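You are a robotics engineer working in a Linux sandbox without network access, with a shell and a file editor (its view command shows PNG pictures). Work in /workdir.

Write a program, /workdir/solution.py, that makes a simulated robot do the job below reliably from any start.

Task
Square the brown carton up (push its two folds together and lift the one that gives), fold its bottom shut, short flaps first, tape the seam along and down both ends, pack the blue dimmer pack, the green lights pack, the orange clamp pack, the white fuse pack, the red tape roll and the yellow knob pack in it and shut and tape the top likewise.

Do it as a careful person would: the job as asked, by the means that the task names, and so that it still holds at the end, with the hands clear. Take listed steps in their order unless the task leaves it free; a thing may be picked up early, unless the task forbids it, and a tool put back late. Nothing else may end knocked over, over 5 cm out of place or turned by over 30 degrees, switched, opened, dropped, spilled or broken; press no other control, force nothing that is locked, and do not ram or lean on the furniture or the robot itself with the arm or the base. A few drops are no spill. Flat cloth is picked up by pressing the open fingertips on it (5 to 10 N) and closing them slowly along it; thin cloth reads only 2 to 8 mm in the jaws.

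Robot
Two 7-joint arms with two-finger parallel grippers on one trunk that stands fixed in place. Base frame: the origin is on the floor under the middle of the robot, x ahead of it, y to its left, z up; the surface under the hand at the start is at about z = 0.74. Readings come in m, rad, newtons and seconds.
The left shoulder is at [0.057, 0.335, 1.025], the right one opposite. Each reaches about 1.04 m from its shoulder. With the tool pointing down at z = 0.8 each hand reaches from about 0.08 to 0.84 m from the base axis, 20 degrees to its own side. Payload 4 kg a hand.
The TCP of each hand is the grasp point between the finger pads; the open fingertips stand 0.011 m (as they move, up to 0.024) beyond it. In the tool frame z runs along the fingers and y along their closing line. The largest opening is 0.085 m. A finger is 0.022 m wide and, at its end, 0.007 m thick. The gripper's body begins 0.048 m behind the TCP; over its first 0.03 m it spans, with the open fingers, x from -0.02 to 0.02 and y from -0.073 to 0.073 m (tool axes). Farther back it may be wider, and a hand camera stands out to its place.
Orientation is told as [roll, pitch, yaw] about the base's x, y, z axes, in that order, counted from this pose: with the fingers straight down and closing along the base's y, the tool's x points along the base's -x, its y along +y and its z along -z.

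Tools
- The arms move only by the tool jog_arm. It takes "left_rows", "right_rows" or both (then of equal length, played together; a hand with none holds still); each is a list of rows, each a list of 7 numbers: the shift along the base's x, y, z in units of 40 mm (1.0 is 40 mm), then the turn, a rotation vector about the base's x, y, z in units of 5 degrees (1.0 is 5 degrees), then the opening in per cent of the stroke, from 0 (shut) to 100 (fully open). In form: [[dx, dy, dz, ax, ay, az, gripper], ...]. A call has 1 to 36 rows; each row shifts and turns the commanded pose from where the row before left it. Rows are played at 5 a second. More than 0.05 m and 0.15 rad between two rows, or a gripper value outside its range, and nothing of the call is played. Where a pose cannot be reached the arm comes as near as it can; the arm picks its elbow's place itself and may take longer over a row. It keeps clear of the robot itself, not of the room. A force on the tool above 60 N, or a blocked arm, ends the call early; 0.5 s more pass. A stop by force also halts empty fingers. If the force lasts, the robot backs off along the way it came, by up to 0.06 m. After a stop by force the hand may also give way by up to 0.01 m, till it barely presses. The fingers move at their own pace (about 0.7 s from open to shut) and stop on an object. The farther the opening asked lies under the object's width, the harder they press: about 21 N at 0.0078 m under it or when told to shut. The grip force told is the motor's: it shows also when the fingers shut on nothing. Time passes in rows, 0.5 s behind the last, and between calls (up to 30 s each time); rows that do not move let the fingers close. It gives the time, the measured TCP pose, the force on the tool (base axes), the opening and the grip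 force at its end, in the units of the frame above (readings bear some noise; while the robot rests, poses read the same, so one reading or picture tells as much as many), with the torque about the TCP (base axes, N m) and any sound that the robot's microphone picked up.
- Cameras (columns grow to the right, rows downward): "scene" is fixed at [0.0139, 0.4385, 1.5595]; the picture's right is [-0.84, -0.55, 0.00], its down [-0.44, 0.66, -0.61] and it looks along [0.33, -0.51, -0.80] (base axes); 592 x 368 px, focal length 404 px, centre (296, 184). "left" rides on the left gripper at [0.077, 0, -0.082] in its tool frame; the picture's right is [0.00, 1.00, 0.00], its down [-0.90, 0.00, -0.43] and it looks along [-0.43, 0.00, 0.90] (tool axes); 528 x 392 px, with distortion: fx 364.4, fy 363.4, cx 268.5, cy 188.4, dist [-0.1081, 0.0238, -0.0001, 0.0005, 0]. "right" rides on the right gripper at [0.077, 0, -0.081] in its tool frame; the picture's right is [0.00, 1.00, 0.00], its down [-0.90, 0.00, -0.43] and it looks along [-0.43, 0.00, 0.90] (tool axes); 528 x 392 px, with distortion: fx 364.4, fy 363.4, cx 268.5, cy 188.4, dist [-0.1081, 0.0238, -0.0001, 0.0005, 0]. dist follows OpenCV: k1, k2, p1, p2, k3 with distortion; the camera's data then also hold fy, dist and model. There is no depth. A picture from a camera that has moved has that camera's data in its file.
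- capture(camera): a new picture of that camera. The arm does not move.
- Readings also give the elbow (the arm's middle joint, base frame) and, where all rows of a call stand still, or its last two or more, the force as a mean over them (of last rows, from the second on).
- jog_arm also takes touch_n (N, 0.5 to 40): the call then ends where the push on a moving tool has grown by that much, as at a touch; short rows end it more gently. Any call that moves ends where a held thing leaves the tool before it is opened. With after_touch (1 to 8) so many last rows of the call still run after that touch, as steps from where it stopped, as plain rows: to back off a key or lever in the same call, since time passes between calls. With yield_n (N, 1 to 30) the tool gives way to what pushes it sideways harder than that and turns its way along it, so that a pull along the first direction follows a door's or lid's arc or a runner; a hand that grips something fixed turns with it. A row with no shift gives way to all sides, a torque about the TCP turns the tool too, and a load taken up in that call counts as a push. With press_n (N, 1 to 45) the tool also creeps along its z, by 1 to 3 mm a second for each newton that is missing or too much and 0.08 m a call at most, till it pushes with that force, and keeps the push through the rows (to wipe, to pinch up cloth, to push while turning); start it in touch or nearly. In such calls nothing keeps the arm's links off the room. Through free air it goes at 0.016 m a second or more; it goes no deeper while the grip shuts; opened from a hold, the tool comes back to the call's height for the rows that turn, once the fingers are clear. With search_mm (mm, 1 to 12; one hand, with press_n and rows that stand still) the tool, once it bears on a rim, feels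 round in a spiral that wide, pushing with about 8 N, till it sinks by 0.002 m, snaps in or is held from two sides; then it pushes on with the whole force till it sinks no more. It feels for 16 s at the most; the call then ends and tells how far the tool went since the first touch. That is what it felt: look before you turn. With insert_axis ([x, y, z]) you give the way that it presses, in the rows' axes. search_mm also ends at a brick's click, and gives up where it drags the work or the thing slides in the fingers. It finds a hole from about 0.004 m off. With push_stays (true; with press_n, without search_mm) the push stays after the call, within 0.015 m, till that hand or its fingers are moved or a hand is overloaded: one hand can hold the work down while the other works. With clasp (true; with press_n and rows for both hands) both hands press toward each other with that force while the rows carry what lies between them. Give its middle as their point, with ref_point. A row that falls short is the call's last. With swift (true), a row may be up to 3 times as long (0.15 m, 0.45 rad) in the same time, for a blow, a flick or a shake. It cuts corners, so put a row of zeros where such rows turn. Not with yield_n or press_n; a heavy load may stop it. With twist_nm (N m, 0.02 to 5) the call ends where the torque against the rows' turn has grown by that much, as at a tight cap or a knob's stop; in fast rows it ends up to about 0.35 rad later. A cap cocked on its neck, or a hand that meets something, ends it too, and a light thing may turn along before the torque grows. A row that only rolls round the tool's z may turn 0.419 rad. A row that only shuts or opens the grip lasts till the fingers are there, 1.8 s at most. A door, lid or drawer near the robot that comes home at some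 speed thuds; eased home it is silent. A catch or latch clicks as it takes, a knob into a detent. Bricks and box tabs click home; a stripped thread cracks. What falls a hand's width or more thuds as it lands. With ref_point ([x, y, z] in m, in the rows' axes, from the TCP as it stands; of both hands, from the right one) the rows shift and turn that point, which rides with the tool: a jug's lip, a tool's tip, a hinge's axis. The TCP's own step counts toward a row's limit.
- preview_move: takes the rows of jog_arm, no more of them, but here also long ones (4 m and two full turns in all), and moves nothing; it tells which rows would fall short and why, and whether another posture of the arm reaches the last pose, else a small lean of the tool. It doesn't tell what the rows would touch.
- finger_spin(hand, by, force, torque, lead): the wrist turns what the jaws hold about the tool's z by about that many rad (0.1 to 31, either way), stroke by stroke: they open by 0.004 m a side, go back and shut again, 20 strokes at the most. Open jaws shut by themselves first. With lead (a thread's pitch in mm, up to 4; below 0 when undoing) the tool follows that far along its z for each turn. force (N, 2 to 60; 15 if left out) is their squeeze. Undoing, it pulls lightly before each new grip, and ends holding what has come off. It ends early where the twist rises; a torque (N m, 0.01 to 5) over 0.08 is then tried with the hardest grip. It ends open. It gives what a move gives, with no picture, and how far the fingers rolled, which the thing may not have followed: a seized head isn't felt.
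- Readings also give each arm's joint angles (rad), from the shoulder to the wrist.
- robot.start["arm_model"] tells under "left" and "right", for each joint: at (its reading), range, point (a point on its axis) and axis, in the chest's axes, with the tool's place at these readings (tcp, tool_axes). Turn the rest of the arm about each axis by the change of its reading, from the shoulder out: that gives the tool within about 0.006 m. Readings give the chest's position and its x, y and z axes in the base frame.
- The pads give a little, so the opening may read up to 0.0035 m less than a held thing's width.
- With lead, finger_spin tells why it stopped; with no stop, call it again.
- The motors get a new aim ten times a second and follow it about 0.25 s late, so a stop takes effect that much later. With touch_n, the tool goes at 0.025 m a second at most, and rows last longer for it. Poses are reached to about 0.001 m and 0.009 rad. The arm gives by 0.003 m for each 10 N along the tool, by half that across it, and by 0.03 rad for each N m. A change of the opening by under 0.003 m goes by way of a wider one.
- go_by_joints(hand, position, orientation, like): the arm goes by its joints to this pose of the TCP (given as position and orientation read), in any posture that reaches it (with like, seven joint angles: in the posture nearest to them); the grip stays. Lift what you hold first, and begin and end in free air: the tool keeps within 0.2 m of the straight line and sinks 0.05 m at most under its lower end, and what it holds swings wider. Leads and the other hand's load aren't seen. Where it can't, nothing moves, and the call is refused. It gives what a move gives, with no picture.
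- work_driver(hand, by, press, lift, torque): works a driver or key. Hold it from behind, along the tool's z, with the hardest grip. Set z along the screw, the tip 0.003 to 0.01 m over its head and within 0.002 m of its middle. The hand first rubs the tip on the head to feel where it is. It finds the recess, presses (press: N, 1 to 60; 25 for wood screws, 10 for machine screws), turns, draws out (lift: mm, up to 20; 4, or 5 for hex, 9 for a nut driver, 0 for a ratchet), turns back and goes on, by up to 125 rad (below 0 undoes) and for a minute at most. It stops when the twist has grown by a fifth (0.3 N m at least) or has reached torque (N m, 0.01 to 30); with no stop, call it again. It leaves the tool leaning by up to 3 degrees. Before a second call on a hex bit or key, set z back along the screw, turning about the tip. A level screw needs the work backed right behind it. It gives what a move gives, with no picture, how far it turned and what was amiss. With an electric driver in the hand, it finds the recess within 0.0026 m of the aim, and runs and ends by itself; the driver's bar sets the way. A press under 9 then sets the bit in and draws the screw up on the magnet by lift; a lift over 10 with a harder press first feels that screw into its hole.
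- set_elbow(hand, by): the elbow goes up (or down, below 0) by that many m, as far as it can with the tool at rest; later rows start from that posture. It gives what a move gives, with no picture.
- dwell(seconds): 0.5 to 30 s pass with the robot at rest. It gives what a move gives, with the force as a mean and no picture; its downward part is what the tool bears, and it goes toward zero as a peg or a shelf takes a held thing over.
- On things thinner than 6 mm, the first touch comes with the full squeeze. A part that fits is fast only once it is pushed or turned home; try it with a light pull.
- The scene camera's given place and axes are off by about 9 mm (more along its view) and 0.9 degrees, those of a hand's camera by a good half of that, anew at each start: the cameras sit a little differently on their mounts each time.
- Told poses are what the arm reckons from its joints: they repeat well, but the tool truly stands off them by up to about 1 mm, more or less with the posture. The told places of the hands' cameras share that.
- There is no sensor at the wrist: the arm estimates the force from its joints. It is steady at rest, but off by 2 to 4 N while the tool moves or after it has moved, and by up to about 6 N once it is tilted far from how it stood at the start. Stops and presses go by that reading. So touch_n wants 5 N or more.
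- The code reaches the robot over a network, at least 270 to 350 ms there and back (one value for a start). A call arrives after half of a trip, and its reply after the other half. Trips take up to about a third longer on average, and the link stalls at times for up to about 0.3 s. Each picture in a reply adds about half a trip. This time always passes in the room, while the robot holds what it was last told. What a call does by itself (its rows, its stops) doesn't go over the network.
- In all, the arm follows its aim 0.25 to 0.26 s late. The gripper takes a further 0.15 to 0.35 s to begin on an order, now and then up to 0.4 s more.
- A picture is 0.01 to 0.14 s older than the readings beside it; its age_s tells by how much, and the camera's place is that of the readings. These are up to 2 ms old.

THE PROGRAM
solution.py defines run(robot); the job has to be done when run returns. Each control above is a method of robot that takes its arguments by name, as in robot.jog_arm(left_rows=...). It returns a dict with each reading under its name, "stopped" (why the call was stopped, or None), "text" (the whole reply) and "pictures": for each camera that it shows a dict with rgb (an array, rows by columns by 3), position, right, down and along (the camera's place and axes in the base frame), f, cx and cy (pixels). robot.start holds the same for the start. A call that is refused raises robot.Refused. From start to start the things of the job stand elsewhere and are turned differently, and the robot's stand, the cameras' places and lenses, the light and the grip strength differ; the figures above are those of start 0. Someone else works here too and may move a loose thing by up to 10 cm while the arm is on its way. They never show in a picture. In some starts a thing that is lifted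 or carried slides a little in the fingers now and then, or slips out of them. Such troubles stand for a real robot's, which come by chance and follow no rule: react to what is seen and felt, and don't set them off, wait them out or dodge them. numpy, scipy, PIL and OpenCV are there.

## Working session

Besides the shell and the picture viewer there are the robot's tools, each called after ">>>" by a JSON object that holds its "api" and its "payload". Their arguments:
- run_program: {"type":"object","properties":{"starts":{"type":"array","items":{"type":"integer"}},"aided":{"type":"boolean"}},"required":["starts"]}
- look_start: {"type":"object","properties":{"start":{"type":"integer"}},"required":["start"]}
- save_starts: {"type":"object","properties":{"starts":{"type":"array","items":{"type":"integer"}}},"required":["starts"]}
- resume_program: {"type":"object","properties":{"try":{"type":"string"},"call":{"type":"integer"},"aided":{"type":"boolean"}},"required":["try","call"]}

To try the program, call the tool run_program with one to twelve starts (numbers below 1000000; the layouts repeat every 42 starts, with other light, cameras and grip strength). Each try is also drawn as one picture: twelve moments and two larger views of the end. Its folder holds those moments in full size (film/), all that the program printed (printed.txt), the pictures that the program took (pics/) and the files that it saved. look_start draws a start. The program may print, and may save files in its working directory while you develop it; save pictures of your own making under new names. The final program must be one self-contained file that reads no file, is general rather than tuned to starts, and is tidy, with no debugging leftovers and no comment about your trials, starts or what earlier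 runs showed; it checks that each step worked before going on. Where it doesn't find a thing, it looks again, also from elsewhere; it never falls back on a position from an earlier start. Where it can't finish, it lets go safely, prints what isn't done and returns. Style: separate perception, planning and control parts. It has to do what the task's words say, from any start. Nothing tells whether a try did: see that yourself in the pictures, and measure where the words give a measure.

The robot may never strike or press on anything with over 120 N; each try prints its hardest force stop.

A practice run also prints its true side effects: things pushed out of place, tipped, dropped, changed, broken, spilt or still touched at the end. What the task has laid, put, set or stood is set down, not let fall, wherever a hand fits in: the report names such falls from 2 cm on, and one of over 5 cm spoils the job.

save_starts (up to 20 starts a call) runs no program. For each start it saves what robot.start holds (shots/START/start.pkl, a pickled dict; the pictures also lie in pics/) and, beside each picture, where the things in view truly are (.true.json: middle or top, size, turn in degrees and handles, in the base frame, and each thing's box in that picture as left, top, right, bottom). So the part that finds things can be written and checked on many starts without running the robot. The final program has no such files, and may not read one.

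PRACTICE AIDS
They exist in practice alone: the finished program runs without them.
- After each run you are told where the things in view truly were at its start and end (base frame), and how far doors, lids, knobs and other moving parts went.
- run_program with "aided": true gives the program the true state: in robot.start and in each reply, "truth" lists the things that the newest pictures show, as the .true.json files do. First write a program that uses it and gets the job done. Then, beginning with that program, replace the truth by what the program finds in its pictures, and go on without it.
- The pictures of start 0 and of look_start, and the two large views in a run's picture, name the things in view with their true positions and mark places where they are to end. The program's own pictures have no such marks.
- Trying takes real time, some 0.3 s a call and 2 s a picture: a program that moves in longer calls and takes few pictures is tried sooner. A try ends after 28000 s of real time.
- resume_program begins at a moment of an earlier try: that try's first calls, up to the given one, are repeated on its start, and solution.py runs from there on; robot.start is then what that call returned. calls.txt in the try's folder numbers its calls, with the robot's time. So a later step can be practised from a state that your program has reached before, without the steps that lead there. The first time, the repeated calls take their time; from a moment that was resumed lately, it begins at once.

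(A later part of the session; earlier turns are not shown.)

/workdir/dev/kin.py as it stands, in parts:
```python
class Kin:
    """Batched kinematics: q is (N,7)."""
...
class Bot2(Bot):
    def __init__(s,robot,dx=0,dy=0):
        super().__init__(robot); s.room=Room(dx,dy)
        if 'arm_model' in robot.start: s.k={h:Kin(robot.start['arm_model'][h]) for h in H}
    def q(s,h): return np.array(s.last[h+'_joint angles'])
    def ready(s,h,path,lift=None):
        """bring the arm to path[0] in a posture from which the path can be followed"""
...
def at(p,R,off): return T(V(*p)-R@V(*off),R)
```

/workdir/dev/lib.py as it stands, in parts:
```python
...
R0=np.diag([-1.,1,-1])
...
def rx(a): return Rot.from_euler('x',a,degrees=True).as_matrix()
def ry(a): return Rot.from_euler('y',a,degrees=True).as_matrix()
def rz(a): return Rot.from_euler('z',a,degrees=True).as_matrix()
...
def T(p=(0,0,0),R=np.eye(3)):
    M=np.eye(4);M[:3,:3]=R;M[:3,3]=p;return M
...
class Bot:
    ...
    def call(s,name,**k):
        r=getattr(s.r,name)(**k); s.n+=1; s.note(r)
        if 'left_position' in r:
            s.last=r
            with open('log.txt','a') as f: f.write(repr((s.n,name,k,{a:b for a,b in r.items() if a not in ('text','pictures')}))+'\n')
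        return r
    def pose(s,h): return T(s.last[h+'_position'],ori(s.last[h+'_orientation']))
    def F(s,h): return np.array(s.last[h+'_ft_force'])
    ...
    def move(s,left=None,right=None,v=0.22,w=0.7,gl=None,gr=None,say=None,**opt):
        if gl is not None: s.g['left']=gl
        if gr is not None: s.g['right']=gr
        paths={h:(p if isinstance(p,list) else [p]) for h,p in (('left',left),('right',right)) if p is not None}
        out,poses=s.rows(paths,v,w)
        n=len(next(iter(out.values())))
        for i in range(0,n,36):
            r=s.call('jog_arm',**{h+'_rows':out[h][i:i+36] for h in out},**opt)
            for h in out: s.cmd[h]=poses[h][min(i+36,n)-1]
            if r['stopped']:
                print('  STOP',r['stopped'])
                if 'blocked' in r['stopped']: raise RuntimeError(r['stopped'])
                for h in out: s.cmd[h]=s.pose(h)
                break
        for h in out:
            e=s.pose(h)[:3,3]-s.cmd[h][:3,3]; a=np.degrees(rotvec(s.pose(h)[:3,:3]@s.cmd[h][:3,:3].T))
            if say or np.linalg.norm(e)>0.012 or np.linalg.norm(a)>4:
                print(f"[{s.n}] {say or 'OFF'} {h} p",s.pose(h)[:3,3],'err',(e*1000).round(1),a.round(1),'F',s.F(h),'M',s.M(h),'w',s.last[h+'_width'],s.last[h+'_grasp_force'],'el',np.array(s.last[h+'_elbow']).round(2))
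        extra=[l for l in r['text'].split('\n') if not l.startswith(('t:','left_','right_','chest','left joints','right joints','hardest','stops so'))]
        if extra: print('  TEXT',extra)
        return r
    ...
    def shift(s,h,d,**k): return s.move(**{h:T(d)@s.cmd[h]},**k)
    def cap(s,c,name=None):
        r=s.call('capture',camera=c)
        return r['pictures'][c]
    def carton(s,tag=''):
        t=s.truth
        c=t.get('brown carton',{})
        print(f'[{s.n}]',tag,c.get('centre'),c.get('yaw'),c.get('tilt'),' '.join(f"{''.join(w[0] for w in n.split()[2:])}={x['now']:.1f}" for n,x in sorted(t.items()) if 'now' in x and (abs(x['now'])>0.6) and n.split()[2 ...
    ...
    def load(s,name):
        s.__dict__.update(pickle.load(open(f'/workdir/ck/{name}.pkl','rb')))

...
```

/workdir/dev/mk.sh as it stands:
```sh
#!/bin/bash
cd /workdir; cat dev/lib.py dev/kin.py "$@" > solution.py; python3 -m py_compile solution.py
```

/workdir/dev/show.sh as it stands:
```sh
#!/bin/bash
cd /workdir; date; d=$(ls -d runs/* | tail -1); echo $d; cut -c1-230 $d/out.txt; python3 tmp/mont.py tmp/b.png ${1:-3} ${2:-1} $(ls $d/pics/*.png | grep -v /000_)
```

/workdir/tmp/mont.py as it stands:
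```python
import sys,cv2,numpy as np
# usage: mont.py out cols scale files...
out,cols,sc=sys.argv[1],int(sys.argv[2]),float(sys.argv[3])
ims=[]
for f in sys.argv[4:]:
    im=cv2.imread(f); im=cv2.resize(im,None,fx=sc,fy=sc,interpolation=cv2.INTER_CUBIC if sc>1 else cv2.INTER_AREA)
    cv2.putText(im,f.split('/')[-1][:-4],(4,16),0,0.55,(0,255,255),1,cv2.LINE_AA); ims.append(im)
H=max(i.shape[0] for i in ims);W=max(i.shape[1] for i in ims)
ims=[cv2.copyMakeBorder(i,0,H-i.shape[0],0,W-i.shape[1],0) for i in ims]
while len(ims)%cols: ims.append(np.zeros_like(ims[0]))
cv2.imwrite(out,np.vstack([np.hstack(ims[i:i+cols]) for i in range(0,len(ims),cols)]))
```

View /workdir/tmp/b.png

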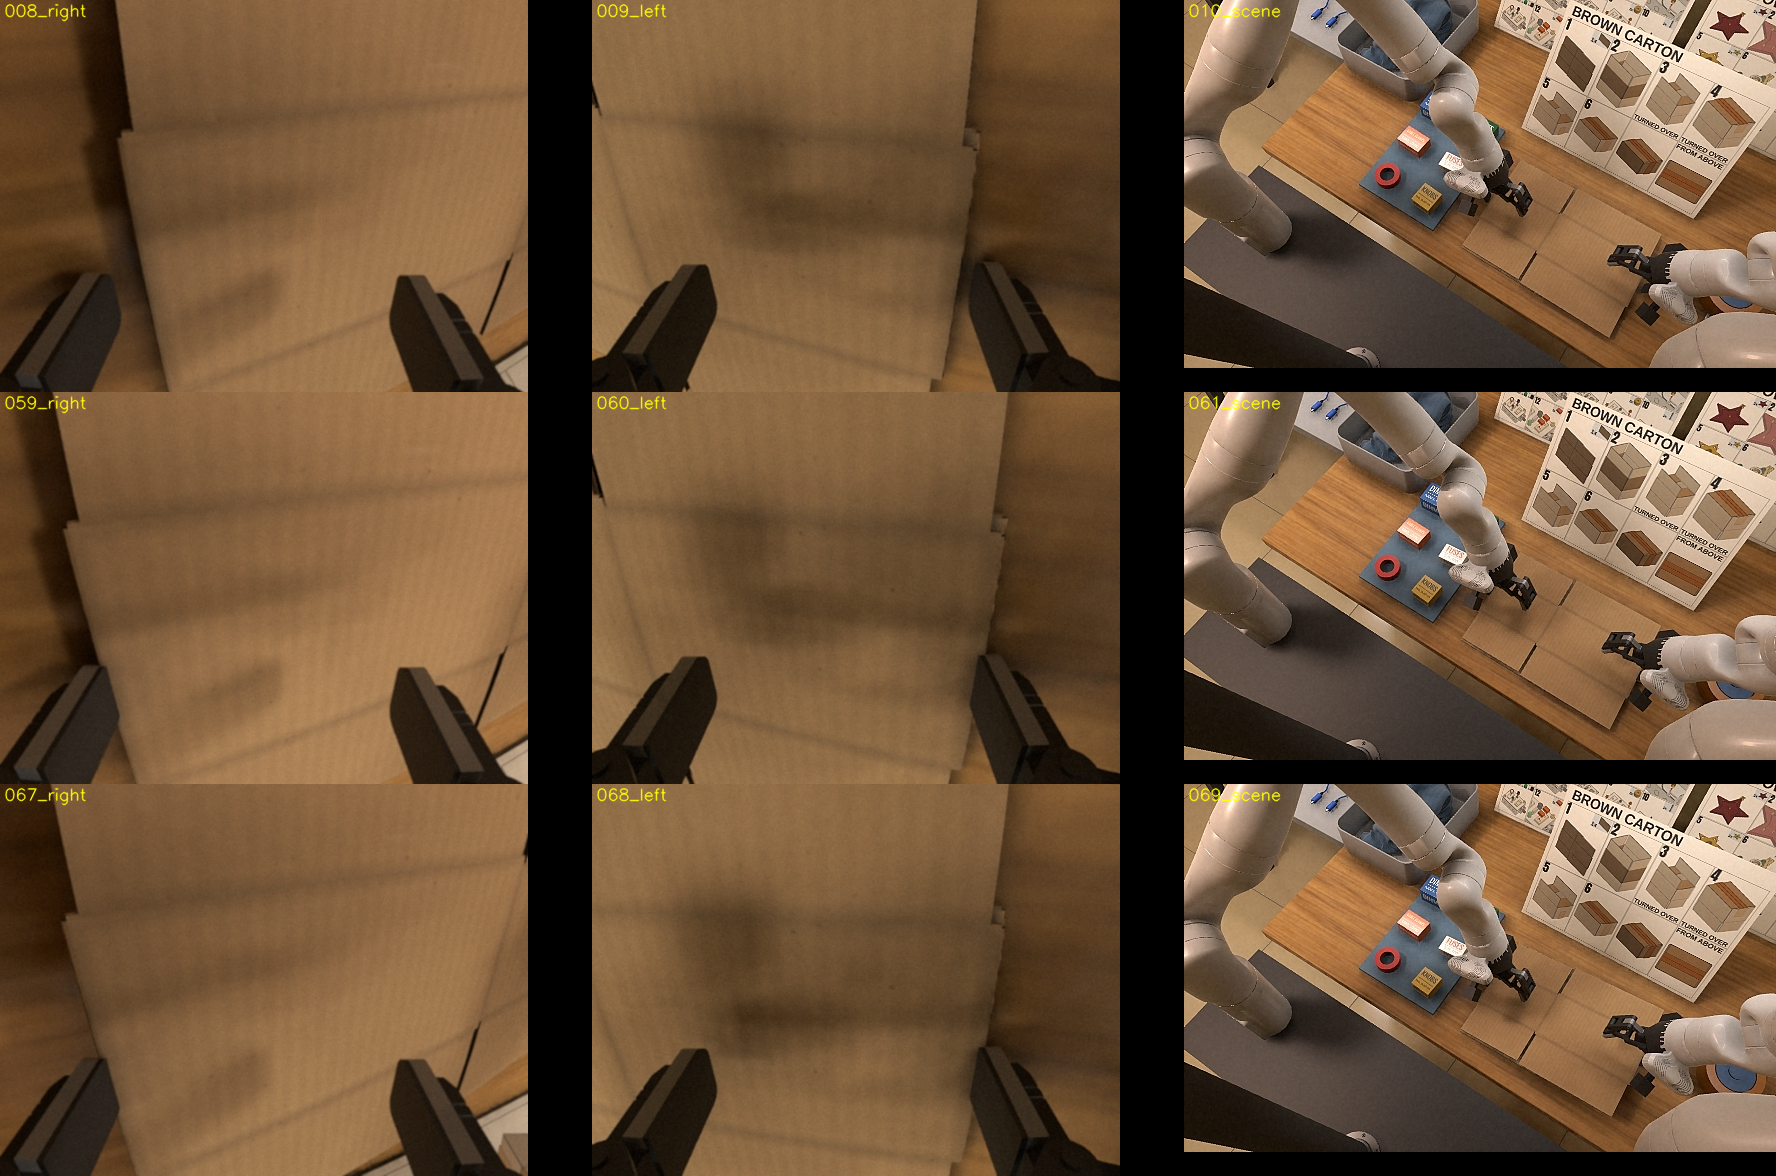

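```bash
cd /workdir; python3 - <<'E'
s=open('/workdir/dev/kin.py').read()
s=s.replace("""        if 'arm_model' in robot.start: s.k={h:Kin(robot.start['arm_model'][h]) for h in H}""","""        am=robot.start.get('arm_model') or pickle.load(open('/workdir/shots/19/start.pkl','rb'))['arm_model']
        s.k={h:Kin(am[h]) for h in H}""")
open('/workdir/dev/kin.py','w').write(s)
E
cat > dev/e2.py <<'E'
def main(robot):
    b=Bot2(robot)
    X=0.37
    RL=lambda a: rx(-a)@R0
    RR=lambda a: rx(a)@R0
    lo=(0,0.0425,0.011)
    ro=(0,-0.0425,0.011)
    YL=-0.025
    def ang(): return b.truth['brown carton left wall']['now']
    b.cap('scene')
    for zl,zr in [(0.7425,0.747),(0.742,0.746),(0.743,0.746)]:
        b.move(left=at([X,YL+0.003,zl],RL(20),lo),right=at([X,-0.37,zr],RR(25),ro),v=0.05)
        for d in (4,10,13,16,19,22,25,28):
            d*=0.001
            b.move(left=at([X,YL-d,zl],RL(20),lo),right=at([X,-0.365+d,zr],RR(25),ro),v=0.02)
            b.carton(f'{zl} {zr} {d} '+str((b.pose('left')@[*lo,1])[1:3])+str((b.pose('right')@[*ro,1])[1:3]))
            if ang()>5: break
        if ang()>3: break
    for i in range(8):
        b.shift('right',[0,0.000,0.004 if i<4 else 0.012],v=0.02);b.carton('up'+str((b.pose('left')@[*lo,1])[1:3])+str((b.pose('right')@[*ro,1])[1:3]))
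    b.cap('right');b.cap('left');b.cap('scene')
E
dev/mk.sh dev/e2.py
```

```text
(no output)
```

>>> {"api": "resume_program", "payload": {"try": "010_start19", "call": 5, "aided": true}}

```text
start 19: the program ran to its end; ended at 58 s after 39 calls; force stops 0; side effects: carton is still touched; carton right is still touched; carton back is still touched; carton left is still touched; picture: runs/011_start19/film.png
truly, at the start (base frame, m): brown carton middle [0.37, -0.125, 0.742], turned -90.0 degrees; blue dimmer pack middle [0.49, 0.192, 0.771], turned -88.0 degrees; brown carton inside top [0.325, -0.125, 0.813], turned -90.0 degrees; green lights pack middle [0.49, 0.086, 0.771], turned -92.0 degrees; orange clamp pack middle [0.39, 0.192, 0.766], turned -93.0 degrees; white fuse pack middle [0.39, 0.086, 0.762], turned -86.0 degrees; red tape roll middle [0.292, 0.192, 0.76], turned -90.0 degrees; yellow knob pack middle [0.292, 0.086, 0.765], turned -94.0 degrees; carton leaflet middle [0.66, -0.195, 0.873], turned -90.0 degrees; brown carton back top flap middle [0.456, -0.265, 0.751], turned to 0.0 degrees (shut 90.0, open 0.0); brown carton back wall middle [0.37, -0.265, 0.751], turned to 178.0 degrees (shut 90.0, open 0.0); brown carton front top flap middle [0.456, -0.125, 0.742], turned to 0.0 degrees (shut 90.0, open 0.0); brown carton left top flap middle [0.452, -0.095, 0.748], turned to 0.0 degrees (shut 90.0, open 0.0); brown carton left wall middle [0.37, -0.095, 0.748], turned to 2.0 degrees (shut 90.0, open 0.0); goods board middle [0.39, 0.14, 0.745], turned -90.0 degrees; brown carton back bottom flap middle [0.284, -0.265, 0.751], turned to 0.0 degrees (shut 90.0, open 0.0)
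truly, at the end (base frame, m): brown carton middle [0.37, -0.121, 0.761], turned -89.0 degrees; blue dimmer pack middle [0.49, 0.192, 0.771], turned -88.0 degrees; brown carton inside top [0.325, -0.108, 0.832], turned -89.0 degrees; orange clamp pack middle [0.39, 0.192, 0.766], turned -93.0 degrees; white fuse pack middle [0.39, 0.086, 0.762], turned -86.0 degrees; red tape roll middle [0.292, 0.192, 0.76], turned -90.0 degrees; yellow knob pack middle [0.292, 0.086, 0.765], turned -94.0 degrees; brown carton left wall middle [0.369, -0.09, 0.762], turned to 2.0 degrees (shut 90.0, open 0.0); brown carton right wall middle [0.373, -0.288, 0.797], turned to 2.0 degrees (shut 90.0, open 0.0); brown carton back wall middle [0.372, -0.257, 0.798], turned to 178.0 degrees (shut 90.0, open 0.0); brown carton left top flap middle [0.452, -0.089, 0.762], turned to 0.0 degrees (shut 90.0, open 0.0); brown carton left bottom flap middle [0.287, -0.092, 0.762], turned to 0.0 degrees (shut 90.0, open 0.0); brown carton right bottom flap middle [0.29, -0.289, 0.797], turned to -0.0 degrees (shut 90.0, open 0.0); brown carton front top flap middle [0.456, -0.12, 0.761], turned to 0.1 degrees (shut 90.0, open 0.0); brown carton front bottom flap middle [0.283, -0.123, 0.761], turned to 0.0 degrees (shut 90.0, open 0.0); brown carton back top flap middle [0.458, -0.255, 0.798], turned to 0.0 degrees (shut 90.0, open 0.0)
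truly, parts that move: brown carton back top flap turns from 90 (shut) to 0 (open) degrees: 0 at the start, 0 to 0 on the way, 0 at the end; brown carton back wall turns from 90 (shut) to 0 (open) degrees: 178 at the start, 167.7 to 178 on the way, 178 at the end; brown carton front top flap turns from 90 (shut) to 0 (open) degrees: 0 at the start, 0 to 0.1 on the way, 0.1 at the end; brown carton left top flap turns from 90 (shut) to 0 (open) degrees: 0 at the start, 0 to 0 on the way, 0 at the end; brown carton left wall turns from 90 (shut) to 0 (open) degrees: 2 at the start, 2 to 12.3 on the way, 2 at the end; brown carton back bottom flap turns from 90 (shut) to 0 (open) degrees: 0 at the start, 0 to 0 on the way, 0 at the end; brown carton left bottom flap turns from 90 (shut) to 0 (open) degrees: 0 at the start, 0 to 0 on the way, 0 at the end; brown carton front bottom flap turns from 90 (shut) to 0 (open) degrees: 0 at the start, 0 to 0 on the way, 0 at the end
```

```bash
/workdir/dev/show.sh 4 0.8
```

```text
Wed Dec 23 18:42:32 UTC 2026
runs/011_start19
[3] 0.7425 0.747 0.004 [-0.0263  0.7427][-0.3634  0.7475] [0.37, -0.125, 0.742] -90.0 0 lw=2.0 FL [ 0.5  3.2 -0.5] FR [-3.4 -3.3 -2.9]
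[4] 0.7425 0.747 0.01 [-0.0261  0.7426][-0.3628  0.748 ] [0.37, -0.125, 0.742] -90.0 0 lw=2.2 FL [ 1.8 11.2  3.7] FR [ -3.5 -12.7  -1.2]
[5] 0.7425 0.747 0.013000000000000001 [-0.0262  0.7424][-0.3627  0.7486] [0.371, -0.124, 0.742] -89.0 0 lw=2.4 FL [ 2.5 14.4  3.7] FR [ -3.4 -18.4   0.4]
[6] OFF left p [ 0.3715 -0.0635  0.7657] err [ 1.5 13.7 -1.7] [2.1 0.3 0.6] F [ 1.1 19.1  4. ] M [ 0.73  0.29 -0.19] w 0.0857 0.4 el [0.34 0.21 1.32]
[6] OFF right p [ 0.374  -0.3279  0.7763] err [  4.  -12.8   1.4] [-1.9 -0.6 -0.6] F [ -3.8 -23.3   0. ] M [-0.34 -0.36  0.07] w 0.0857 0.9 el [ 0.28 -0.45  1.36]
[6] 0.7425 0.747 0.016 [-0.0264  0.7422][-0.3627  0.7495] [0.371, -0.124, 0.742] -89.0 0 lw=2.7 FL [ 1.1 19.1  4. ] FR [ -3.8 -23.3   0. ]
[7] OFF left p [ 0.3717 -0.0636  0.7653] err [ 1.7 16.6 -2.1] [2.6 0.4 0.7] F [ 0.1 23.7  4.3] M [ 0.85  0.18 -0.09] w 0.0857 1.2 el [0.34 0.21 1.32]
[7] OFF right p [ 0.3753 -0.3276  0.776 ] err [  5.3 -15.5   1.1] [-2.2 -0.6 -0.6] F [ -3.1 -27.3  -1.3] M [-0.44 -0.3   0.21] w 0.0857 0.8 el [ 0.28 -0.45  1.36]
[7] 0.7425 0.747 0.019 [-0.0263  0.7421][-0.3625  0.7494] [0.371, -0.124, 0.742] -89.0 0 lw=2.6 FL [ 0.1 23.7  4.3] FR [ -3.1 -27.3  -1.3]
[8] OFF left p [ 0.3718 -0.0632  0.7646] err [ 1.8 20.  -2.8] [3.  0.5 0.8] F [ 1.3 27.4  4.9] M [ 0.84  0.2  -0.11] w 0.0857 0.6 el [0.34 0.21 1.31]
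[8] OFF right p [ 0.376  -0.3269  0.7765] err [  6.  -17.8   1.6] [-2.6 -0.8 -0.6] F [ -2.1 -30.6  -0.3] M [-0.95 -0.07  0.25] w 0.0857 1.3 el [ 0.28 -0.45  1.36]
[8] 0.7425 0.747 0.022 [-0.0258  0.7416][-0.362   0.7501] [0.372, -0.124, 0.742] -89.0 0 lw=3.1 FL [ 1.3 27.4  4.9] FR [ -2.1 -30.6  -0.3]
[9] OFF left p [ 0.3719 -0.0627  0.7641] err [ 1.9 23.5 -3.3] [3.7 0.5 0.8] F [ 3.  28.5  6. ] M [ 0.94  0.07 -0.04] w 0.0857 0.3 el [0.34 0.21 1.32]
[9] OFF right p [ 0.3768 -0.3259  0.7763] err [  6.8 -19.8   1.4] [-2.9 -0.8 -0.7] F [ -3.1 -32.   -1.1] M [-0.75 -0.13  0.37] w 0.0857 1.2 el [ 0.28 -0.44  1.36]
[9] 0.7425 0.747 0.025 [-0.025   0.7416][-0.3612  0.7501] [0.372, -0.123, 0.742] -89.0 0 lw=3.0 FL [ 3.  28.5  6. ] FR [ -3.1 -32.   -1.1]
[10] OFF left p [ 0.3718 -0.0626  0.7637] err [ 1.8 26.6 -3.7] [4.3 0.7 0.9] F [ 4.3 30.3  6.9] M [ 0.93  0.11 -0.03] w 0.0857 0.4 el [0.34 0.2  1.32]
[10] OFF right p [ 0.3783 -0.3255  0.7752] err [  8.3 -22.4   0.3] [-3.4 -1.2 -1. ] F [ -3.9 -30.5   0.5] M [-1.17 -0.16  0.21] w 0.0857 1.8 el [ 0.28 -0.44  1.36]
[10] 0.7425 0.747 0.028 [-0.0247  0.7416][-0.361   0.7493] [0.372, -0.123, 0.742] -89.0 0 lw=2.6 FL [ 4.3 30.3  6.9] FR [ -3.9 -30.5   0.5]
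[12] 0.742 0.746 0.004 [-0.0264  0.7422][-0.3636  0.7462] [0.369, -0.125, 0.742] -90.0 0 lw=2.0 FL [ 1.5  2.7 -0.4] FR [-2.2 -4.3 -3.2]
[13] 0.742 0.746 0.01 [-0.0263  0.7422][-0.3626  0.7474] [0.369, -0.124, 0.742] -89.0 0 lw=2.0 FL [ 1.7 10.9  2.1] FR [ -2.2 -12.2  -1.3]
[14] 0.742 0.746 0.013000000000000001 [-0.0259  0.7418][-0.3624  0.7477] [0.37, -0.124, 0.742] -89.0 0 lw=2.7 FL [ 0.7 15.2  4.4] FR [ -1.5 -15.9  -1.5]
[15] OFF left p [ 0.3717 -0.0629  0.7653] err [ 1.7 14.3 -1.6] [2.1 0.3 0.7] F [ 0.7 18.7  4.7] M [0.72 0.14 0.12] w 0.0857 0.6 el [0.34 0.21 1.32]
[15] OFF right p [ 0.3742 -0.3278  0.7742] err [  4.2 -12.7   0.3] [-1.8 -0.5 -0.5] F [ -3.2 -22.    0.8] M [-0.71 -0.15  0.14] w 0.0857 0.7 el [ 0.28 -0.45  1.36]
[15] 0.742 0.746 0.016 [-0.0258  0.7418][-0.3625  0.7473] [0.37, -0.124, 0.742] -89.0 0 lw=2.5 FL [ 0.7 18.7  4.7] FR [ -3.2 -22.    0.8]
[16] OFF left p [ 0.3715 -0.0631  0.7649] err [ 1.5 17.1 -2. ] [2.6 0.3 0.8] F [ 0.5 23.7  6.2] M [1.03 0.18 0.08] w 0.0857 0.5 el [0.34 0.21 1.32]
[16] OFF right p [ 0.3745 -0.3275  0.7747] err [  4.5 -15.4   0.8] [-2.2 -0.6 -0.6] F [ -2.5 -24.9   1. ] M [-0.92 -0.12  0.29] w 0.0857 1.0 el [ 0.28 -0.45  1.36]
[16] 0.742 0.746 0.019 [-0.0258  0.7417][-0.3624  0.7481] [0.37, -0.124, 0.742] -89.0 0 lw=2.8 FL [ 0.5 23.7  6.2] FR [ -2.5 -24.9   1. ]
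[17] OFF left p [ 0.3716 -0.0632  0.7646] err [ 1.6 20.  -2.3] [3.  0.4 0.8] F [ 2.5 26.9  5.6] M [ 1.03  0.28 -0.01] w 0.0857 0.1 el [0.34 0.21 1.32]
[17] OFF right p [ 0.3749 -0.327   0.775 ] err [  4.9 -17.9   1.1] [-2.6 -0.7 -0.7] F [ -3.7 -30.9   1.1] M [-0.83 -0.27  0.28] w 0.0857 1.0 el [ 0.28 -0.45  1.36]
[17] 0.742 0.746 0.022 [-0.0258  0.7416][-0.3621  0.7486] [0.37, -0.124, 0.742] -89.0 0 lw=3.0 FL [ 2.5 26.9  5.6] FR [ -3.7 -30.9   1.1]
[18] OFF left p [ 0.3721 -0.0631  0.7642] err [ 2.1 23.1 -2.7] [3.7 0.5 1. ] F [ 4.  28.4  5.9] M [0.92 0.24 0.07] w 0.0857 0.9 el [0.34 0.2  1.32]
[18] OFF right p [ 0.3771 -0.3264  0.774 ] err [  7.1 -20.3   0.1] [-3.  -0.9 -0.8] F [ -4.6 -32.2   1. ] M [-0.83 -0.32  0.35] w 0.0857 0.9 el [ 0.28 -0.45  1.36]
[18] 0.742 0.746 0.025 [-0.0254  0.7417][-0.3617  0.7479] [0.371, -0.124, 0.742] -89.0 0 lw=2.8 FL [ 4.  28.4  5.9] FR [ -4.6 -32.2   1. ]
[19] OFF left p [ 0.372  -0.063   0.7639] err [ 2.  26.2 -3. ] [4.1 0.5 0.9] F [ 3.2 29.4  7. ] M [0.84 0.03 0.13] w 0.0857 0.7 el [0.34 0.2  1.32]
[19] OFF right p [ 0.378  -0.3261  0.7731] err [  8.  -23.   -0.8] [-3.5 -1.2 -0.8] F [ -4.3 -30.8   0.9] M [-1.06 -0.23  0.26] w 0.0857 1.4 el [ 0.28 -0.44  1.36]
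[19] 0.742 0.746 0.028 [-0.0252  0.7417][-0.3616  0.7473] [0.371, -0.123, 0.742] -89.0 0 lw=2.5 FL [ 3.2 29.4  7. ] FR [ -4.3 -30.8   0.9]
[21] 0.743 0.746 0.004 [-0.0258  0.7428][-0.363   0.7465] [0.369, -0.124, 0.742] -90.0 0 lw=2.0 FL [-0.3  2.  -1.1] FR [-0.3 -2.7 -1.1]
[22] 0.743 0.746 0.01 [-0.0257  0.7427][-0.3627  0.7466] [0.369, -0.124, 0.742] -89.0 0 lw=2.0 FL [ 1.3 10.6  0.7] FR [ -0.9 -12.4  -0.7]
[23] 0.743 0.746 0.013000000000000001 [-0.0257  0.7426][-0.3625  0.7472] [0.37, -0.124, 0.742] -89.0 0 lw=2.2 FL [ 0.6 14.3  3.2] FR [ -1.7 -16.4  -0.7]
[24] OFF left p [ 0.3716 -0.063   0.7663] err [ 1.6 14.2 -1.6] [2.  0.4 0.6] F [ 1.8 17.7  4.1] M [ 0.77  0.29 -0.08] w 0.0857 0.3 el [0.34 0.21 1.32]
[24] OFF right p [ 0.3737 -0.3277  0.7745] err [  3.7 -12.6   0.6] [-1.8 -0.5 -0.5] F [ -2.5 -19.8  -0.2] M [-0.79 -0.17  0.08] w 0.0857 0.5 el [ 0.28 -0.45  1.36]
[24] 0.743 0.746 0.016 [-0.026   0.7427][-0.3624  0.7476] [0.37, -0.124, 0.742] -89.0 0 lw=2.4 FL [ 1.8 17.7  4.1] FR [ -2.5 -19.8  -0.2]
[25] OFF left p [ 0.3718 -0.0631  0.766 ] err [ 1.8 17.1 -1.9] [2.4 0.3 0.7] F [ 1.9 21.7  4.4] M [ 0.87  0.27 -0.09] w 0.0857 0.7 el [0.34 0.21 1.32]
[25] OFF right p [ 0.3748 -0.3273  0.775 ] err [  4.8 -15.2   1.1] [-2.2 -0.6 -0.6] F [ -3.5 -25.   -1.4] M [-0.69 -0.25  0.18] w 0.0857 1.3 el [ 0.28 -0.45  1.36]
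[25] 0.743 0.746 0.019 [-0.0259  0.7427][-0.3622  0.7484] [0.37, -0.124, 0.742] -89.0 0 lw=2.7 FL [ 1.9 21.7  4.4] FR [ -3.5 -25.   -1.4]
[26] OFF left p [ 0.3717 -0.0631  0.7655] err [ 1.7 20.1 -2.4] [3.  0.4 0.8] F [ 1.1 26.6  5.5] M [ 0.93  0.19 -0.05] w 0.0857 0.8 el [0.34 0.21 1.32]
[26] OFF right p [ 0.3754 -0.327   0.7754] err [  5.4 -17.9   1.5] [-2.5 -0.7 -0.7] F [ -2.8 -30.4  -1.1] M [-0.78 -0.1   0.4 ] w 0.0857 1.1 el [ 0.28 -0.44  1.36]
[26] 0.743 0.746 0.022 [-0.0257  0.7425][-0.362  0.749] [0.37, -0.124, 0.742] -89.0 0 lw=3.0 FL [ 1.1 26.6  5.5] FR [ -2.8 -30.4  -1.1]
[27] OFF left p [ 0.3717 -0.063   0.7651] err [ 1.7 23.2 -2.8] [3.4 0.5 0.7] F [ 1.3 27.8  6. ] M [0.82 0.05 0.01] w 0.0857 0.9 el [0.34 0.21 1.32]
[27] OFF right p [ 0.3765 -0.3266  0.7744] err [  6.5 -20.5   0.5] [-2.9 -0.8 -0.8] F [ -3.  -31.1   0.1] M [-0.93 -0.19  0.29] w 0.0857 1.6 el [ 0.28 -0.44  1.36]
[27] 0.743 0.746 0.025 [-0.0254  0.7424][-0.3618  0.7482] [0.371, -0.124, 0.742] -89.0 0 lw=2.8 FL [ 1.3 27.8  6. ] FR [ -3.  -31.1   0.1]
[28] OFF left p [ 0.3718 -0.063   0.7643] err [ 1.8 26.2 -3.6] [4.1 0.7 0.7] F [ 3.8 29.2  5.7] M [ 0.75  0.15 -0.04] w 0.0857 0.4 el [0.34 0.2  1.32]
[28] OFF right p [ 0.379  -0.3257  0.7733] err [  9.  -22.6  -0.6] [-3.5 -1.1 -0.8] F [ -2.9 -32.4  -1.3] M [-0.69 -0.04  0.29] w 0.0857 0.9 el [ 0.28 -0.44  1.36]
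[28] 0.743 0.746 0.028 [-0.0251  0.7421][-0.3612  0.7475] [0.371, -0.123, 0.742] -88.0 0 lw=2.4 FL [ 3.8 29.2  5.7] FR [ -2.9 -32.4  -1.3]
[29] OFF right p [ 0.3783 -0.3255  0.7773] err [  8.3 -22.4  -0.6] [-3.4 -1.2 -0.8] F [ -0.7 -30.7  -0.5] M [-1.    0.14  0.45] w 0.0857 1.0 el [ 0.28 -0.44  1.37]
[29] up[-0.0248  0.7416][-0.361   0.7514] [0.371, -0.123, 0.742] -88.0 0 lw=4.0 FL [ 3.7 29.7  5.2] FR [ -0.7 -30.7  -0.5]
[30] OFF right p [ 0.3783 -0.3251  0.782 ] err [  8.3 -22.    0.1] [-3.4 -1.1 -1. ] F [ -3.8 -31.4   0.8] M [-1.01 -0.05  0.27] w 0.0857 0.8 el [ 0.28 -0.44  1.37]
[30] up[-0.0247  0.7416][-0.3606  0.7561] [0.371, -0.123, 0.742] -88.0 0 lw=6.0 FL [ 3.6 30.2  4.6] FR [ -3.8 -31.4   0.8]
[31] OFF right p [ 0.378  -0.3244  0.7869] err [  8.  -21.3   1. ] [-3.3 -1.1 -0.8] F [ -2.8 -31.1   0.1] M [-0.84 -0.21  0.34] w 0.0857 1.5 el [ 0.27 -0.43  1.37]
[31] up[-0.0246  0.7416][-0.3598  0.761 ] [0.371, -0.123, 0.742] -89.0 0 lw=7.9 FL [ 3.6 30.4  4.3] FR [ -2.8 -31.1   0.1]
[32] OFF right p [ 0.3778 -0.3235  0.792 ] err [  7.8 -20.4   2.1] [-3.2 -1.  -0.7] F [ -1.  -32.3   3.4] M [-1.11  0.14  0.52] w 0.0857 0.8 el [ 0.27 -0.43  1.38]
[32] up[-0.0243  0.7418][-0.3589  0.766 ] [0.371, -0.123, 0.742] -89.0 0 lw=10.1 FL [ 3.6 30.5  4.5] FR [ -1.  -32.3   3.4]
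[33] OFF right p [ 0.3761 -0.3219  0.8028] err [  6.1 -18.8   0.9] [-2.7 -0.8 -0.6] F [ -2.1 -30.9  -0.1] M [-1.23 -0.06  0.32] w 0.0857 1.2 el [ 0.26 -0.42  1.38]
[33] up[-0.0242  0.7416][-0.3571  0.7765] [0.37, -0.122, 0.743] -89.0 1 lw=12.3 FL [ 2.2 31.   8. ] FR [ -2.1 -30.9  -0.1]
[34] OFF right p [ 0.3757 -0.3208  0.8157] err [  5.7 -17.7   1.8] [-2.7 -0.7 -0.5] F [ -3.5 -30.5   0.6] M [-1.   -0.2   0.16] w 0.0857 1.1 el [ 0.25 -0.42  1.39]
[34] up[-0.0239  0.7414][-0.356   0.7894] [0.37, -0.122, 0.75] -89.0 5 lw=8.2 FL [ 2.3 30.2  7.9] FR [ -3.5 -30.5   0.6]
[35] OFF right p [ 0.3747 -0.3195  0.8285] err [  4.7 -16.4   2.6] [-2.6 -0.7 -0.5] F [ -1.7 -28.1   1.4] M [-0.8  -0.01  0.28] w 0.0857 1.0 el [ 0.24 -0.41  1.4 ]
[35] up[-0.0234  0.7413][-0.3546  0.8021] [0.37, -0.121, 0.757] -89.0 9 lw=3.6 FL [ 2.6 28.5  6.3] FR [ -1.7 -28.1   1.4]
[36] OFF right p [ 0.3745 -0.3177  0.8397] err [  4.5 -14.6   1.8] [-2.3 -0.6 -0.5] F [ -2.6 -25.6   0.9] M [-0.78 -0.18  0.35] w 0.0857 1.0 el [ 0.23 -0.4   1.4 ]
[36] up[-0.0238  0.7413][-0.3527  0.8132] [0.37, -0.12, 0.761] -89.0 11 lw=2.0 FL [ 1.8 30.   6.8] FR [ -2.6 -25.6   0.9]
```

```bash
cd /workdir; python3 - <<'E'
s=open('/workdir/dev/lib.py').read()
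s=s.replace("np.linalg.norm(e)>0.012 or np.linalg.norm(a)>4","np.linalg.norm(e)>0.03 or np.linalg.norm(a)>6")
open('/workdir/dev/lib.py','w').write(s)
E
cat > dev/e2.py <<'E'
def main(robot):
    b=Bot2(robot)
    X=0.37
    # fingertip support function, left hand, on free table
    for g,tipz,hw in ((100,0.011,0.0495),(0,0.024,0.007)):
        for ax,a in (('x',0),('x',-20),('x',-40),('y',15),('y',35)):
            R=(rx(a) if ax=='x' else ry(a))@R0
            pts=np.array([[sx*0.011,sy*hw,tipz] for sx in (-1,1) for sy in (-1,1)])
            low=(pts@R.T)[:,2].min()
            b.move(left=T([0.33,0.33,0.74-low+0.02],R),gl=g)
            b.move(left=T([0.33,0.33,0.74-low-0.005],R),v=0.03)
            M=b.pose('left'); print(g,ax,a,'corner z',((pts@M[:3,:3].T)[:,2].min()+M[2,3]).round(4),b.F('left'),b.last['left_width'])
            b.shift('left',[0,0,0.04])
    b.shift('left',[0,0,0.12],gl=100)
    RL=lambda a: rx(-a)@rz(-90)@R0
    RR=lambda a: rx(a)@R0
    lo=(-0.011,0,0.011)
    ro=(0,-0.0425,0.011)
    YL=-0.025
    def ang(): return b.truth['brown carton left wall']['now']
    b.ready('left',[at([X,YL+0.005,0.90],RL(6),lo),at([X,YL+0.005,0.7435],RL(6),lo),at([X,YL+0.005,0.75],RL(30),lo)])
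    b.ready('right',[at([X,-0.375,0.88],RR(25),ro),at([X,-0.375,0.7485],RR(25),ro),at([X,-0.2,0.88],RR(35),ro)])
    zl,zr=0.7425,0.747
    b.move(left=at([X,YL+0.003,zl],RL(6),lo),right=at([X,-0.37,zr],RR(25),ro),v=0.1)
    b.cap('scene')
    def rep(t): b.carton(t+str((b.pose('left')@[*lo,1])[1:3])+str((b.pose('right')@[*ro,1])[1:3]))
    for d in (10,13,16):
        d*=0.001
        b.move(left=at([X,YL-d,zl],RL(6),lo),right=at([X,-0.365+d,zr],RR(25),ro),v=0.02);rep('push')
    for a in (4,8,12,16,20,30,45,60,75,90,100,110):
        t=np.radians(a); d=np.interp(a,[8,20,45],[0.016,0.005,0.002]); e=max(0,a-40)*0.5
        b.move(left=at([X,YL-d,zl+0.022*(np.sin(np.radians(6+e))-0.1)],RL(6+e),lo),right=at([X,-0.225+d-0.14*np.cos(t),zr-0.005+0.14*np.sin(t)],RR(25+a*0.1),ro),v=0.03);rep(f'a{a}')
        if a==20 and ang()<10: return
        if a in (45,90): b.cap('scene')
    b.cap('right');b.cap('scene')
    for i in range(4):
        b.shift('right',[0,-0.03,0.0],v=0.05);b.carton('back')
    b.cap('scene')
    for i in range(2):
        b.call('dwell',seconds=3);b.carton()
E
dev/mk.sh dev/e2.py
```

```text
(no output)
```

>>> {"api": "run_program", "payload": {"starts": [19], "aided": true}}

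```text
start 19: the program ran to its end; ended at 113 s after 66 calls; force stops 0; side effects: carton back is still touched; ct fuses is still touched; picture: runs/012_start19/film.png
truly, at the start (base frame, m): brown carton middle [0.37, -0.125, 0.742], turned -90.0 degrees; blue dimmer pack middle [0.49, 0.192, 0.771], turned -88.0 degrees; brown carton inside top [0.325, -0.125, 0.813], turned -90.0 degrees; green lights pack middle [0.49, 0.086, 0.771], turned -92.0 degrees; orange clamp pack middle [0.39, 0.192, 0.766], turned -93.0 degrees; white fuse pack middle [0.39, 0.086, 0.762], turned -86.0 degrees; red tape roll middle [0.292, 0.192, 0.76], turned -90.0 degrees; yellow knob pack middle [0.292, 0.086, 0.765], turned -94.0 degrees; carton leaflet middle [0.66, -0.195, 0.873], turned -90.0 degrees; brown carton back top flap middle [0.456, -0.265, 0.751], turned to 0.0 degrees (shut 90.0, open 0.0); brown carton back wall middle [0.37, -0.265, 0.751], turned to 178.0 degrees (shut 90.0, open 0.0); brown carton front top flap middle [0.456, -0.125, 0.742], turned to 0.0 degrees (shut 90.0, open 0.0); brown carton left top flap middle [0.452, -0.095, 0.748], turned to 0.0 degrees (shut 90.0, open 0.0); brown carton left wall middle [0.37, -0.095, 0.748], turned to 2.0 degrees (shut 90.0, open 0.0); goods board middle [0.39, 0.14, 0.745], turned -90.0 degrees; brown carton back bottom flap middle [0.284, -0.265, 0.751], turned to 0.0 degrees (shut 90.0, open 0.0)
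truly, at the end (base frame, m): brown carton middle [0.371, -0.15, 0.742], turned -90.0 degrees; blue dimmer pack middle [0.49, 0.192, 0.771], turned -88.0 degrees; green lights pack middle [0.49, 0.086, 0.771], turned -92.0 degrees; orange clamp pack middle [0.39, 0.192, 0.766], turned -93.0 degrees; white fuse pack middle [0.39, 0.086, 0.762], turned -86.0 degrees; red tape roll middle [0.292, 0.192, 0.76], turned -90.0 degrees; yellow knob pack middle [0.292, 0.086, 0.765], turned -94.0 degrees; brown carton back wall middle [0.371, -0.201, 0.876], turned to 111.7 degrees (shut 90.0, open 0.0); brown carton left wall middle [0.37, -0.074, 0.809], turned to 68.3 degrees (shut 90.0, open 0.0); brown carton right wall middle [0.371, -0.278, 0.808], turned to 68.3 degrees (shut 90.0, open 0.0); brown carton back bottom flap middle [0.285, -0.202, 0.876], turned to 0.0 degrees (shut 90.0, open 0.0); brown carton left top flap middle [0.453, -0.074, 0.809], turned to 0.0 degrees (shut 90.0, open 0.0); brown carton back top flap middle [0.457, -0.201, 0.876], turned to 0.0 degrees (shut 90.0, open 0.0); brown carton left bottom flap middle [0.288, -0.074, 0.809], turned to 0.0 degrees (shut 90.0, open 0.0); brown carton right bottom flap middle [0.289, -0.278, 0.808], turned to -0.0 degrees (shut 90.0, open 0.0); brown carton right top flap middle [0.454, -0.277, 0.808], turned to -0.0 degrees (shut 90.0, open 0.0)
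truly, parts that move: brown carton back top flap turns from 90 (shut) to 0 (open) degrees: 0 at the start, 0 to 0 on the way, 0 at the end; brown carton back wall turns from 90 (shut) to 0 (open) degrees: 178 at the start, 55.6 to 178 on the way, 111.7 at the end; brown carton front top flap turns from 90 (shut) to 0 (open) degrees: 0 at the start, 0 to 0.1 on the way, 0.1 at the end; brown carton left top flap turns from 90 (shut) to 0 (open) degrees: 0 at the start, 0 to 0 on the way, 0 at the end; brown carton left wall turns from 90 (shut) to 0 (open) degrees: 2 at the start, 2 to 124.4 on the way, 68.3 at the end; brown carton back bottom flap turns from 90 (shut) to 0 (open) degrees: 0 at the start, 0 to 0 on the way, 0 at the end; brown carton left bottom flap turns from 90 (shut) to 0 (open) degrees: 0 at the start, 0 to 0 on the way, 0 at the end; brown carton front bottom flap turns from 90 (shut) to 0 (open) degrees: 0 at the start, 0 to 0.1 on the way, 0.1 at the end
```

```bash
/workdir/dev/show.sh 3 0.9
```

```text
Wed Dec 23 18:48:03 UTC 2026
runs/012_start19
100 x 0 corner z 0.7397 [ 0.2  0.4 13.2] 0.0857
100 x -20 corner z 0.7374 [0.7 1.9 6.4] 0.0859
100 x -40 corner z 0.736 [1.8 0.4 0.9] 0.0859
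100 y 15 corner z 0.7395 [ 0.9 -0.5 14.8] 0.0857
100 y 35 corner z 0.7399 [ 1.2  0.9 14. ] 0.0857
0 x 0 corner z 0.7399 [ 0.5 -0.6 14.7] 0.0
0 x -20 corner z 0.7387 [ 0.6 -0.4 11.8] 0.0
0 x -40 corner z 0.7382 [-2.   1.3 10.9] 0.0
0 y 15 corner z 0.7397 [ 0.8 -0.9 14.5] 0.0
0 y 35 corner z 0.7398 [ 0.6 -0.1 14.3] 0.0
posture left [ 0.16  0.66 -0.98  1.74 -2.56 -0.98  0.24] cost 1.9 clear 0.064 margin 0.38 jump 0.20 transit 0.114 sink 0.000 (direct 102.8)
posture right [-0.49  0.32 -0.08  2.09  2.68 -0.96  0.73] cost 1.2 clear 0.121 margin 0.29 jump 0.08 transit 0.126 sink 0.000 (direct 104.1)
[41] push[-0.0266  0.7425][-0.364   0.7483] [0.371, -0.126, 0.742] -90.0 0 lw=2.6 FL [ 0.5 12.   4.6] FR [ -1.6 -14.7  -1.2]
[42] push[-0.0264  0.7424][-0.3638  0.7488] [0.371, -0.126, 0.742] -90.0 0 lw=2.8 FL [ 0.8 16.5  6.1] FR [ -2.7 -18.2  -0.9]
[43] push[-0.0265  0.7423][-0.3643  0.7489] [0.371, -0.126, 0.742] -89.0 0 lw=2.8 FL [ 1.1 21.4  8.5] FR [ -4.4 -23.3  -0.6]
[44] a4[-0.0264  0.7423][-0.3635  0.7537] [0.372, -0.126, 0.742] -89.0 0 lw=4.8 FL [ 0.8 21.2  8. ] FR [ -1.6 -25.   -0.6]
[45] a8[-0.0264  0.7423][-0.3622  0.764 ] [0.372, -0.126, 0.742] -89.0 0 lw=9.1 FL [ 0.8 21.7  8.1] FR [ -1.3 -23.3   1.5]
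[46] a12[-0.0263  0.7423][-0.3605  0.7736] [0.372, -0.126, 0.742] -90.0 0 lw=13.2 FL [ 0.6 15.6  5.6] FR [ -0.1 -17.1   0.5]
[47] a16[-0.0264  0.7423][-0.3583  0.7828] [0.371, -0.126, 0.742] -90.0 0 lw=16.9 FL [ 0.8 10.4  3. ] FR [ -3.1 -11.7  -1.1]
[48] a20[-0.0262  0.7423][-0.3565  0.7913] [0.371, -0.126, 0.743] -90.0 1 lw=19.2 FL [1.1 6.  1.1] FR [-1.7 -6.2 -1. ]
[49] a30[-0.0257  0.742 ][-0.3463  0.8132] [0.371, -0.126, 0.742] -90.0 0 lw=29.7 FL [1.  5.6 0.5] FR [-2.5 -5.7 -1.2]
[50] a45[-0.0249  0.743 ][-0.3235  0.8423] [0.37, -0.126, 0.742] -90.0 0 lw=45.1 FL [ 0.8  3.8 -2.8] FR [-0.4 -3.6 -1.7]
[52] a60[-0.0251  0.7458][-0.2956  0.8648] [0.37, -0.126, 0.744] -90.0 1 lw=60.8 FL [ 1.3  2.  -2.1] FR [-1.8 -2.8 -2.2]
[53] a75[-0.0258  0.7489][-0.2614  0.8793] [0.37, -0.127, 0.746] -90.0 2 lw=77.3 FL [ 0.1  2.  -2.7] FR [-2.4 -2.5  2.6]
[54] a90[-0.0268  0.7517][-0.2238  0.8826] [0.37, -0.127, 0.748] -90.0 3 lw=95.4 FL [ 0.3  1.8 -1.6] FR [-1.  -1.6 -1.1]
[56] a100[-0.026   0.7549][-0.2011  0.88  ] [0.37, -0.127, 0.749] -90.0 4 lw=105.2 FL [ 2.8  3.7 -0.8] FR [-2.1 -4.8  0.4]
[57] a110[-0.0267  0.7603][-0.1772  0.8747] [0.371, -0.151, 0.754] -90.0 7 lw=124.4 FL [-0.1  2.1 13.5] FR [-2.3 -1.8  1.6]
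[60] back [0.371, -0.15, 0.742] -90.0 0 lw=107.5 FL [-0.1  2.1 11.6] FR [-2.2  1.9  3.3]
[61] back [0.371, -0.15, 0.742] -90.0 0 lw=96.0 FL [ 0.6  1.6 12.1] FR [-1.9  0.8  5.6]
[62] back [0.371, -0.15, 0.742] -90.0 0 lw=83.3 FL [ 0.4  1.5 11.6] FR [-0.9 -1.6  6.8]
[63] back [0.371, -0.15, 0.742] -90.0 0 lw=68.7 FL [ 0.9  1.4 11.6] FR [-2.6 -1.4  2.2]
[65]  [0.371, -0.15, 0.742] -90.0 0 lw=68.4 FL [ 0.3  1.1 11.6] FR [-2.9 -1.2  1.7]
[66]  [0.371, -0.15, 0.742] -90.0 0 lw=68.4 FL [ 0.4  1.  11.2] FR [-3.3 -1.2  1.6]
```

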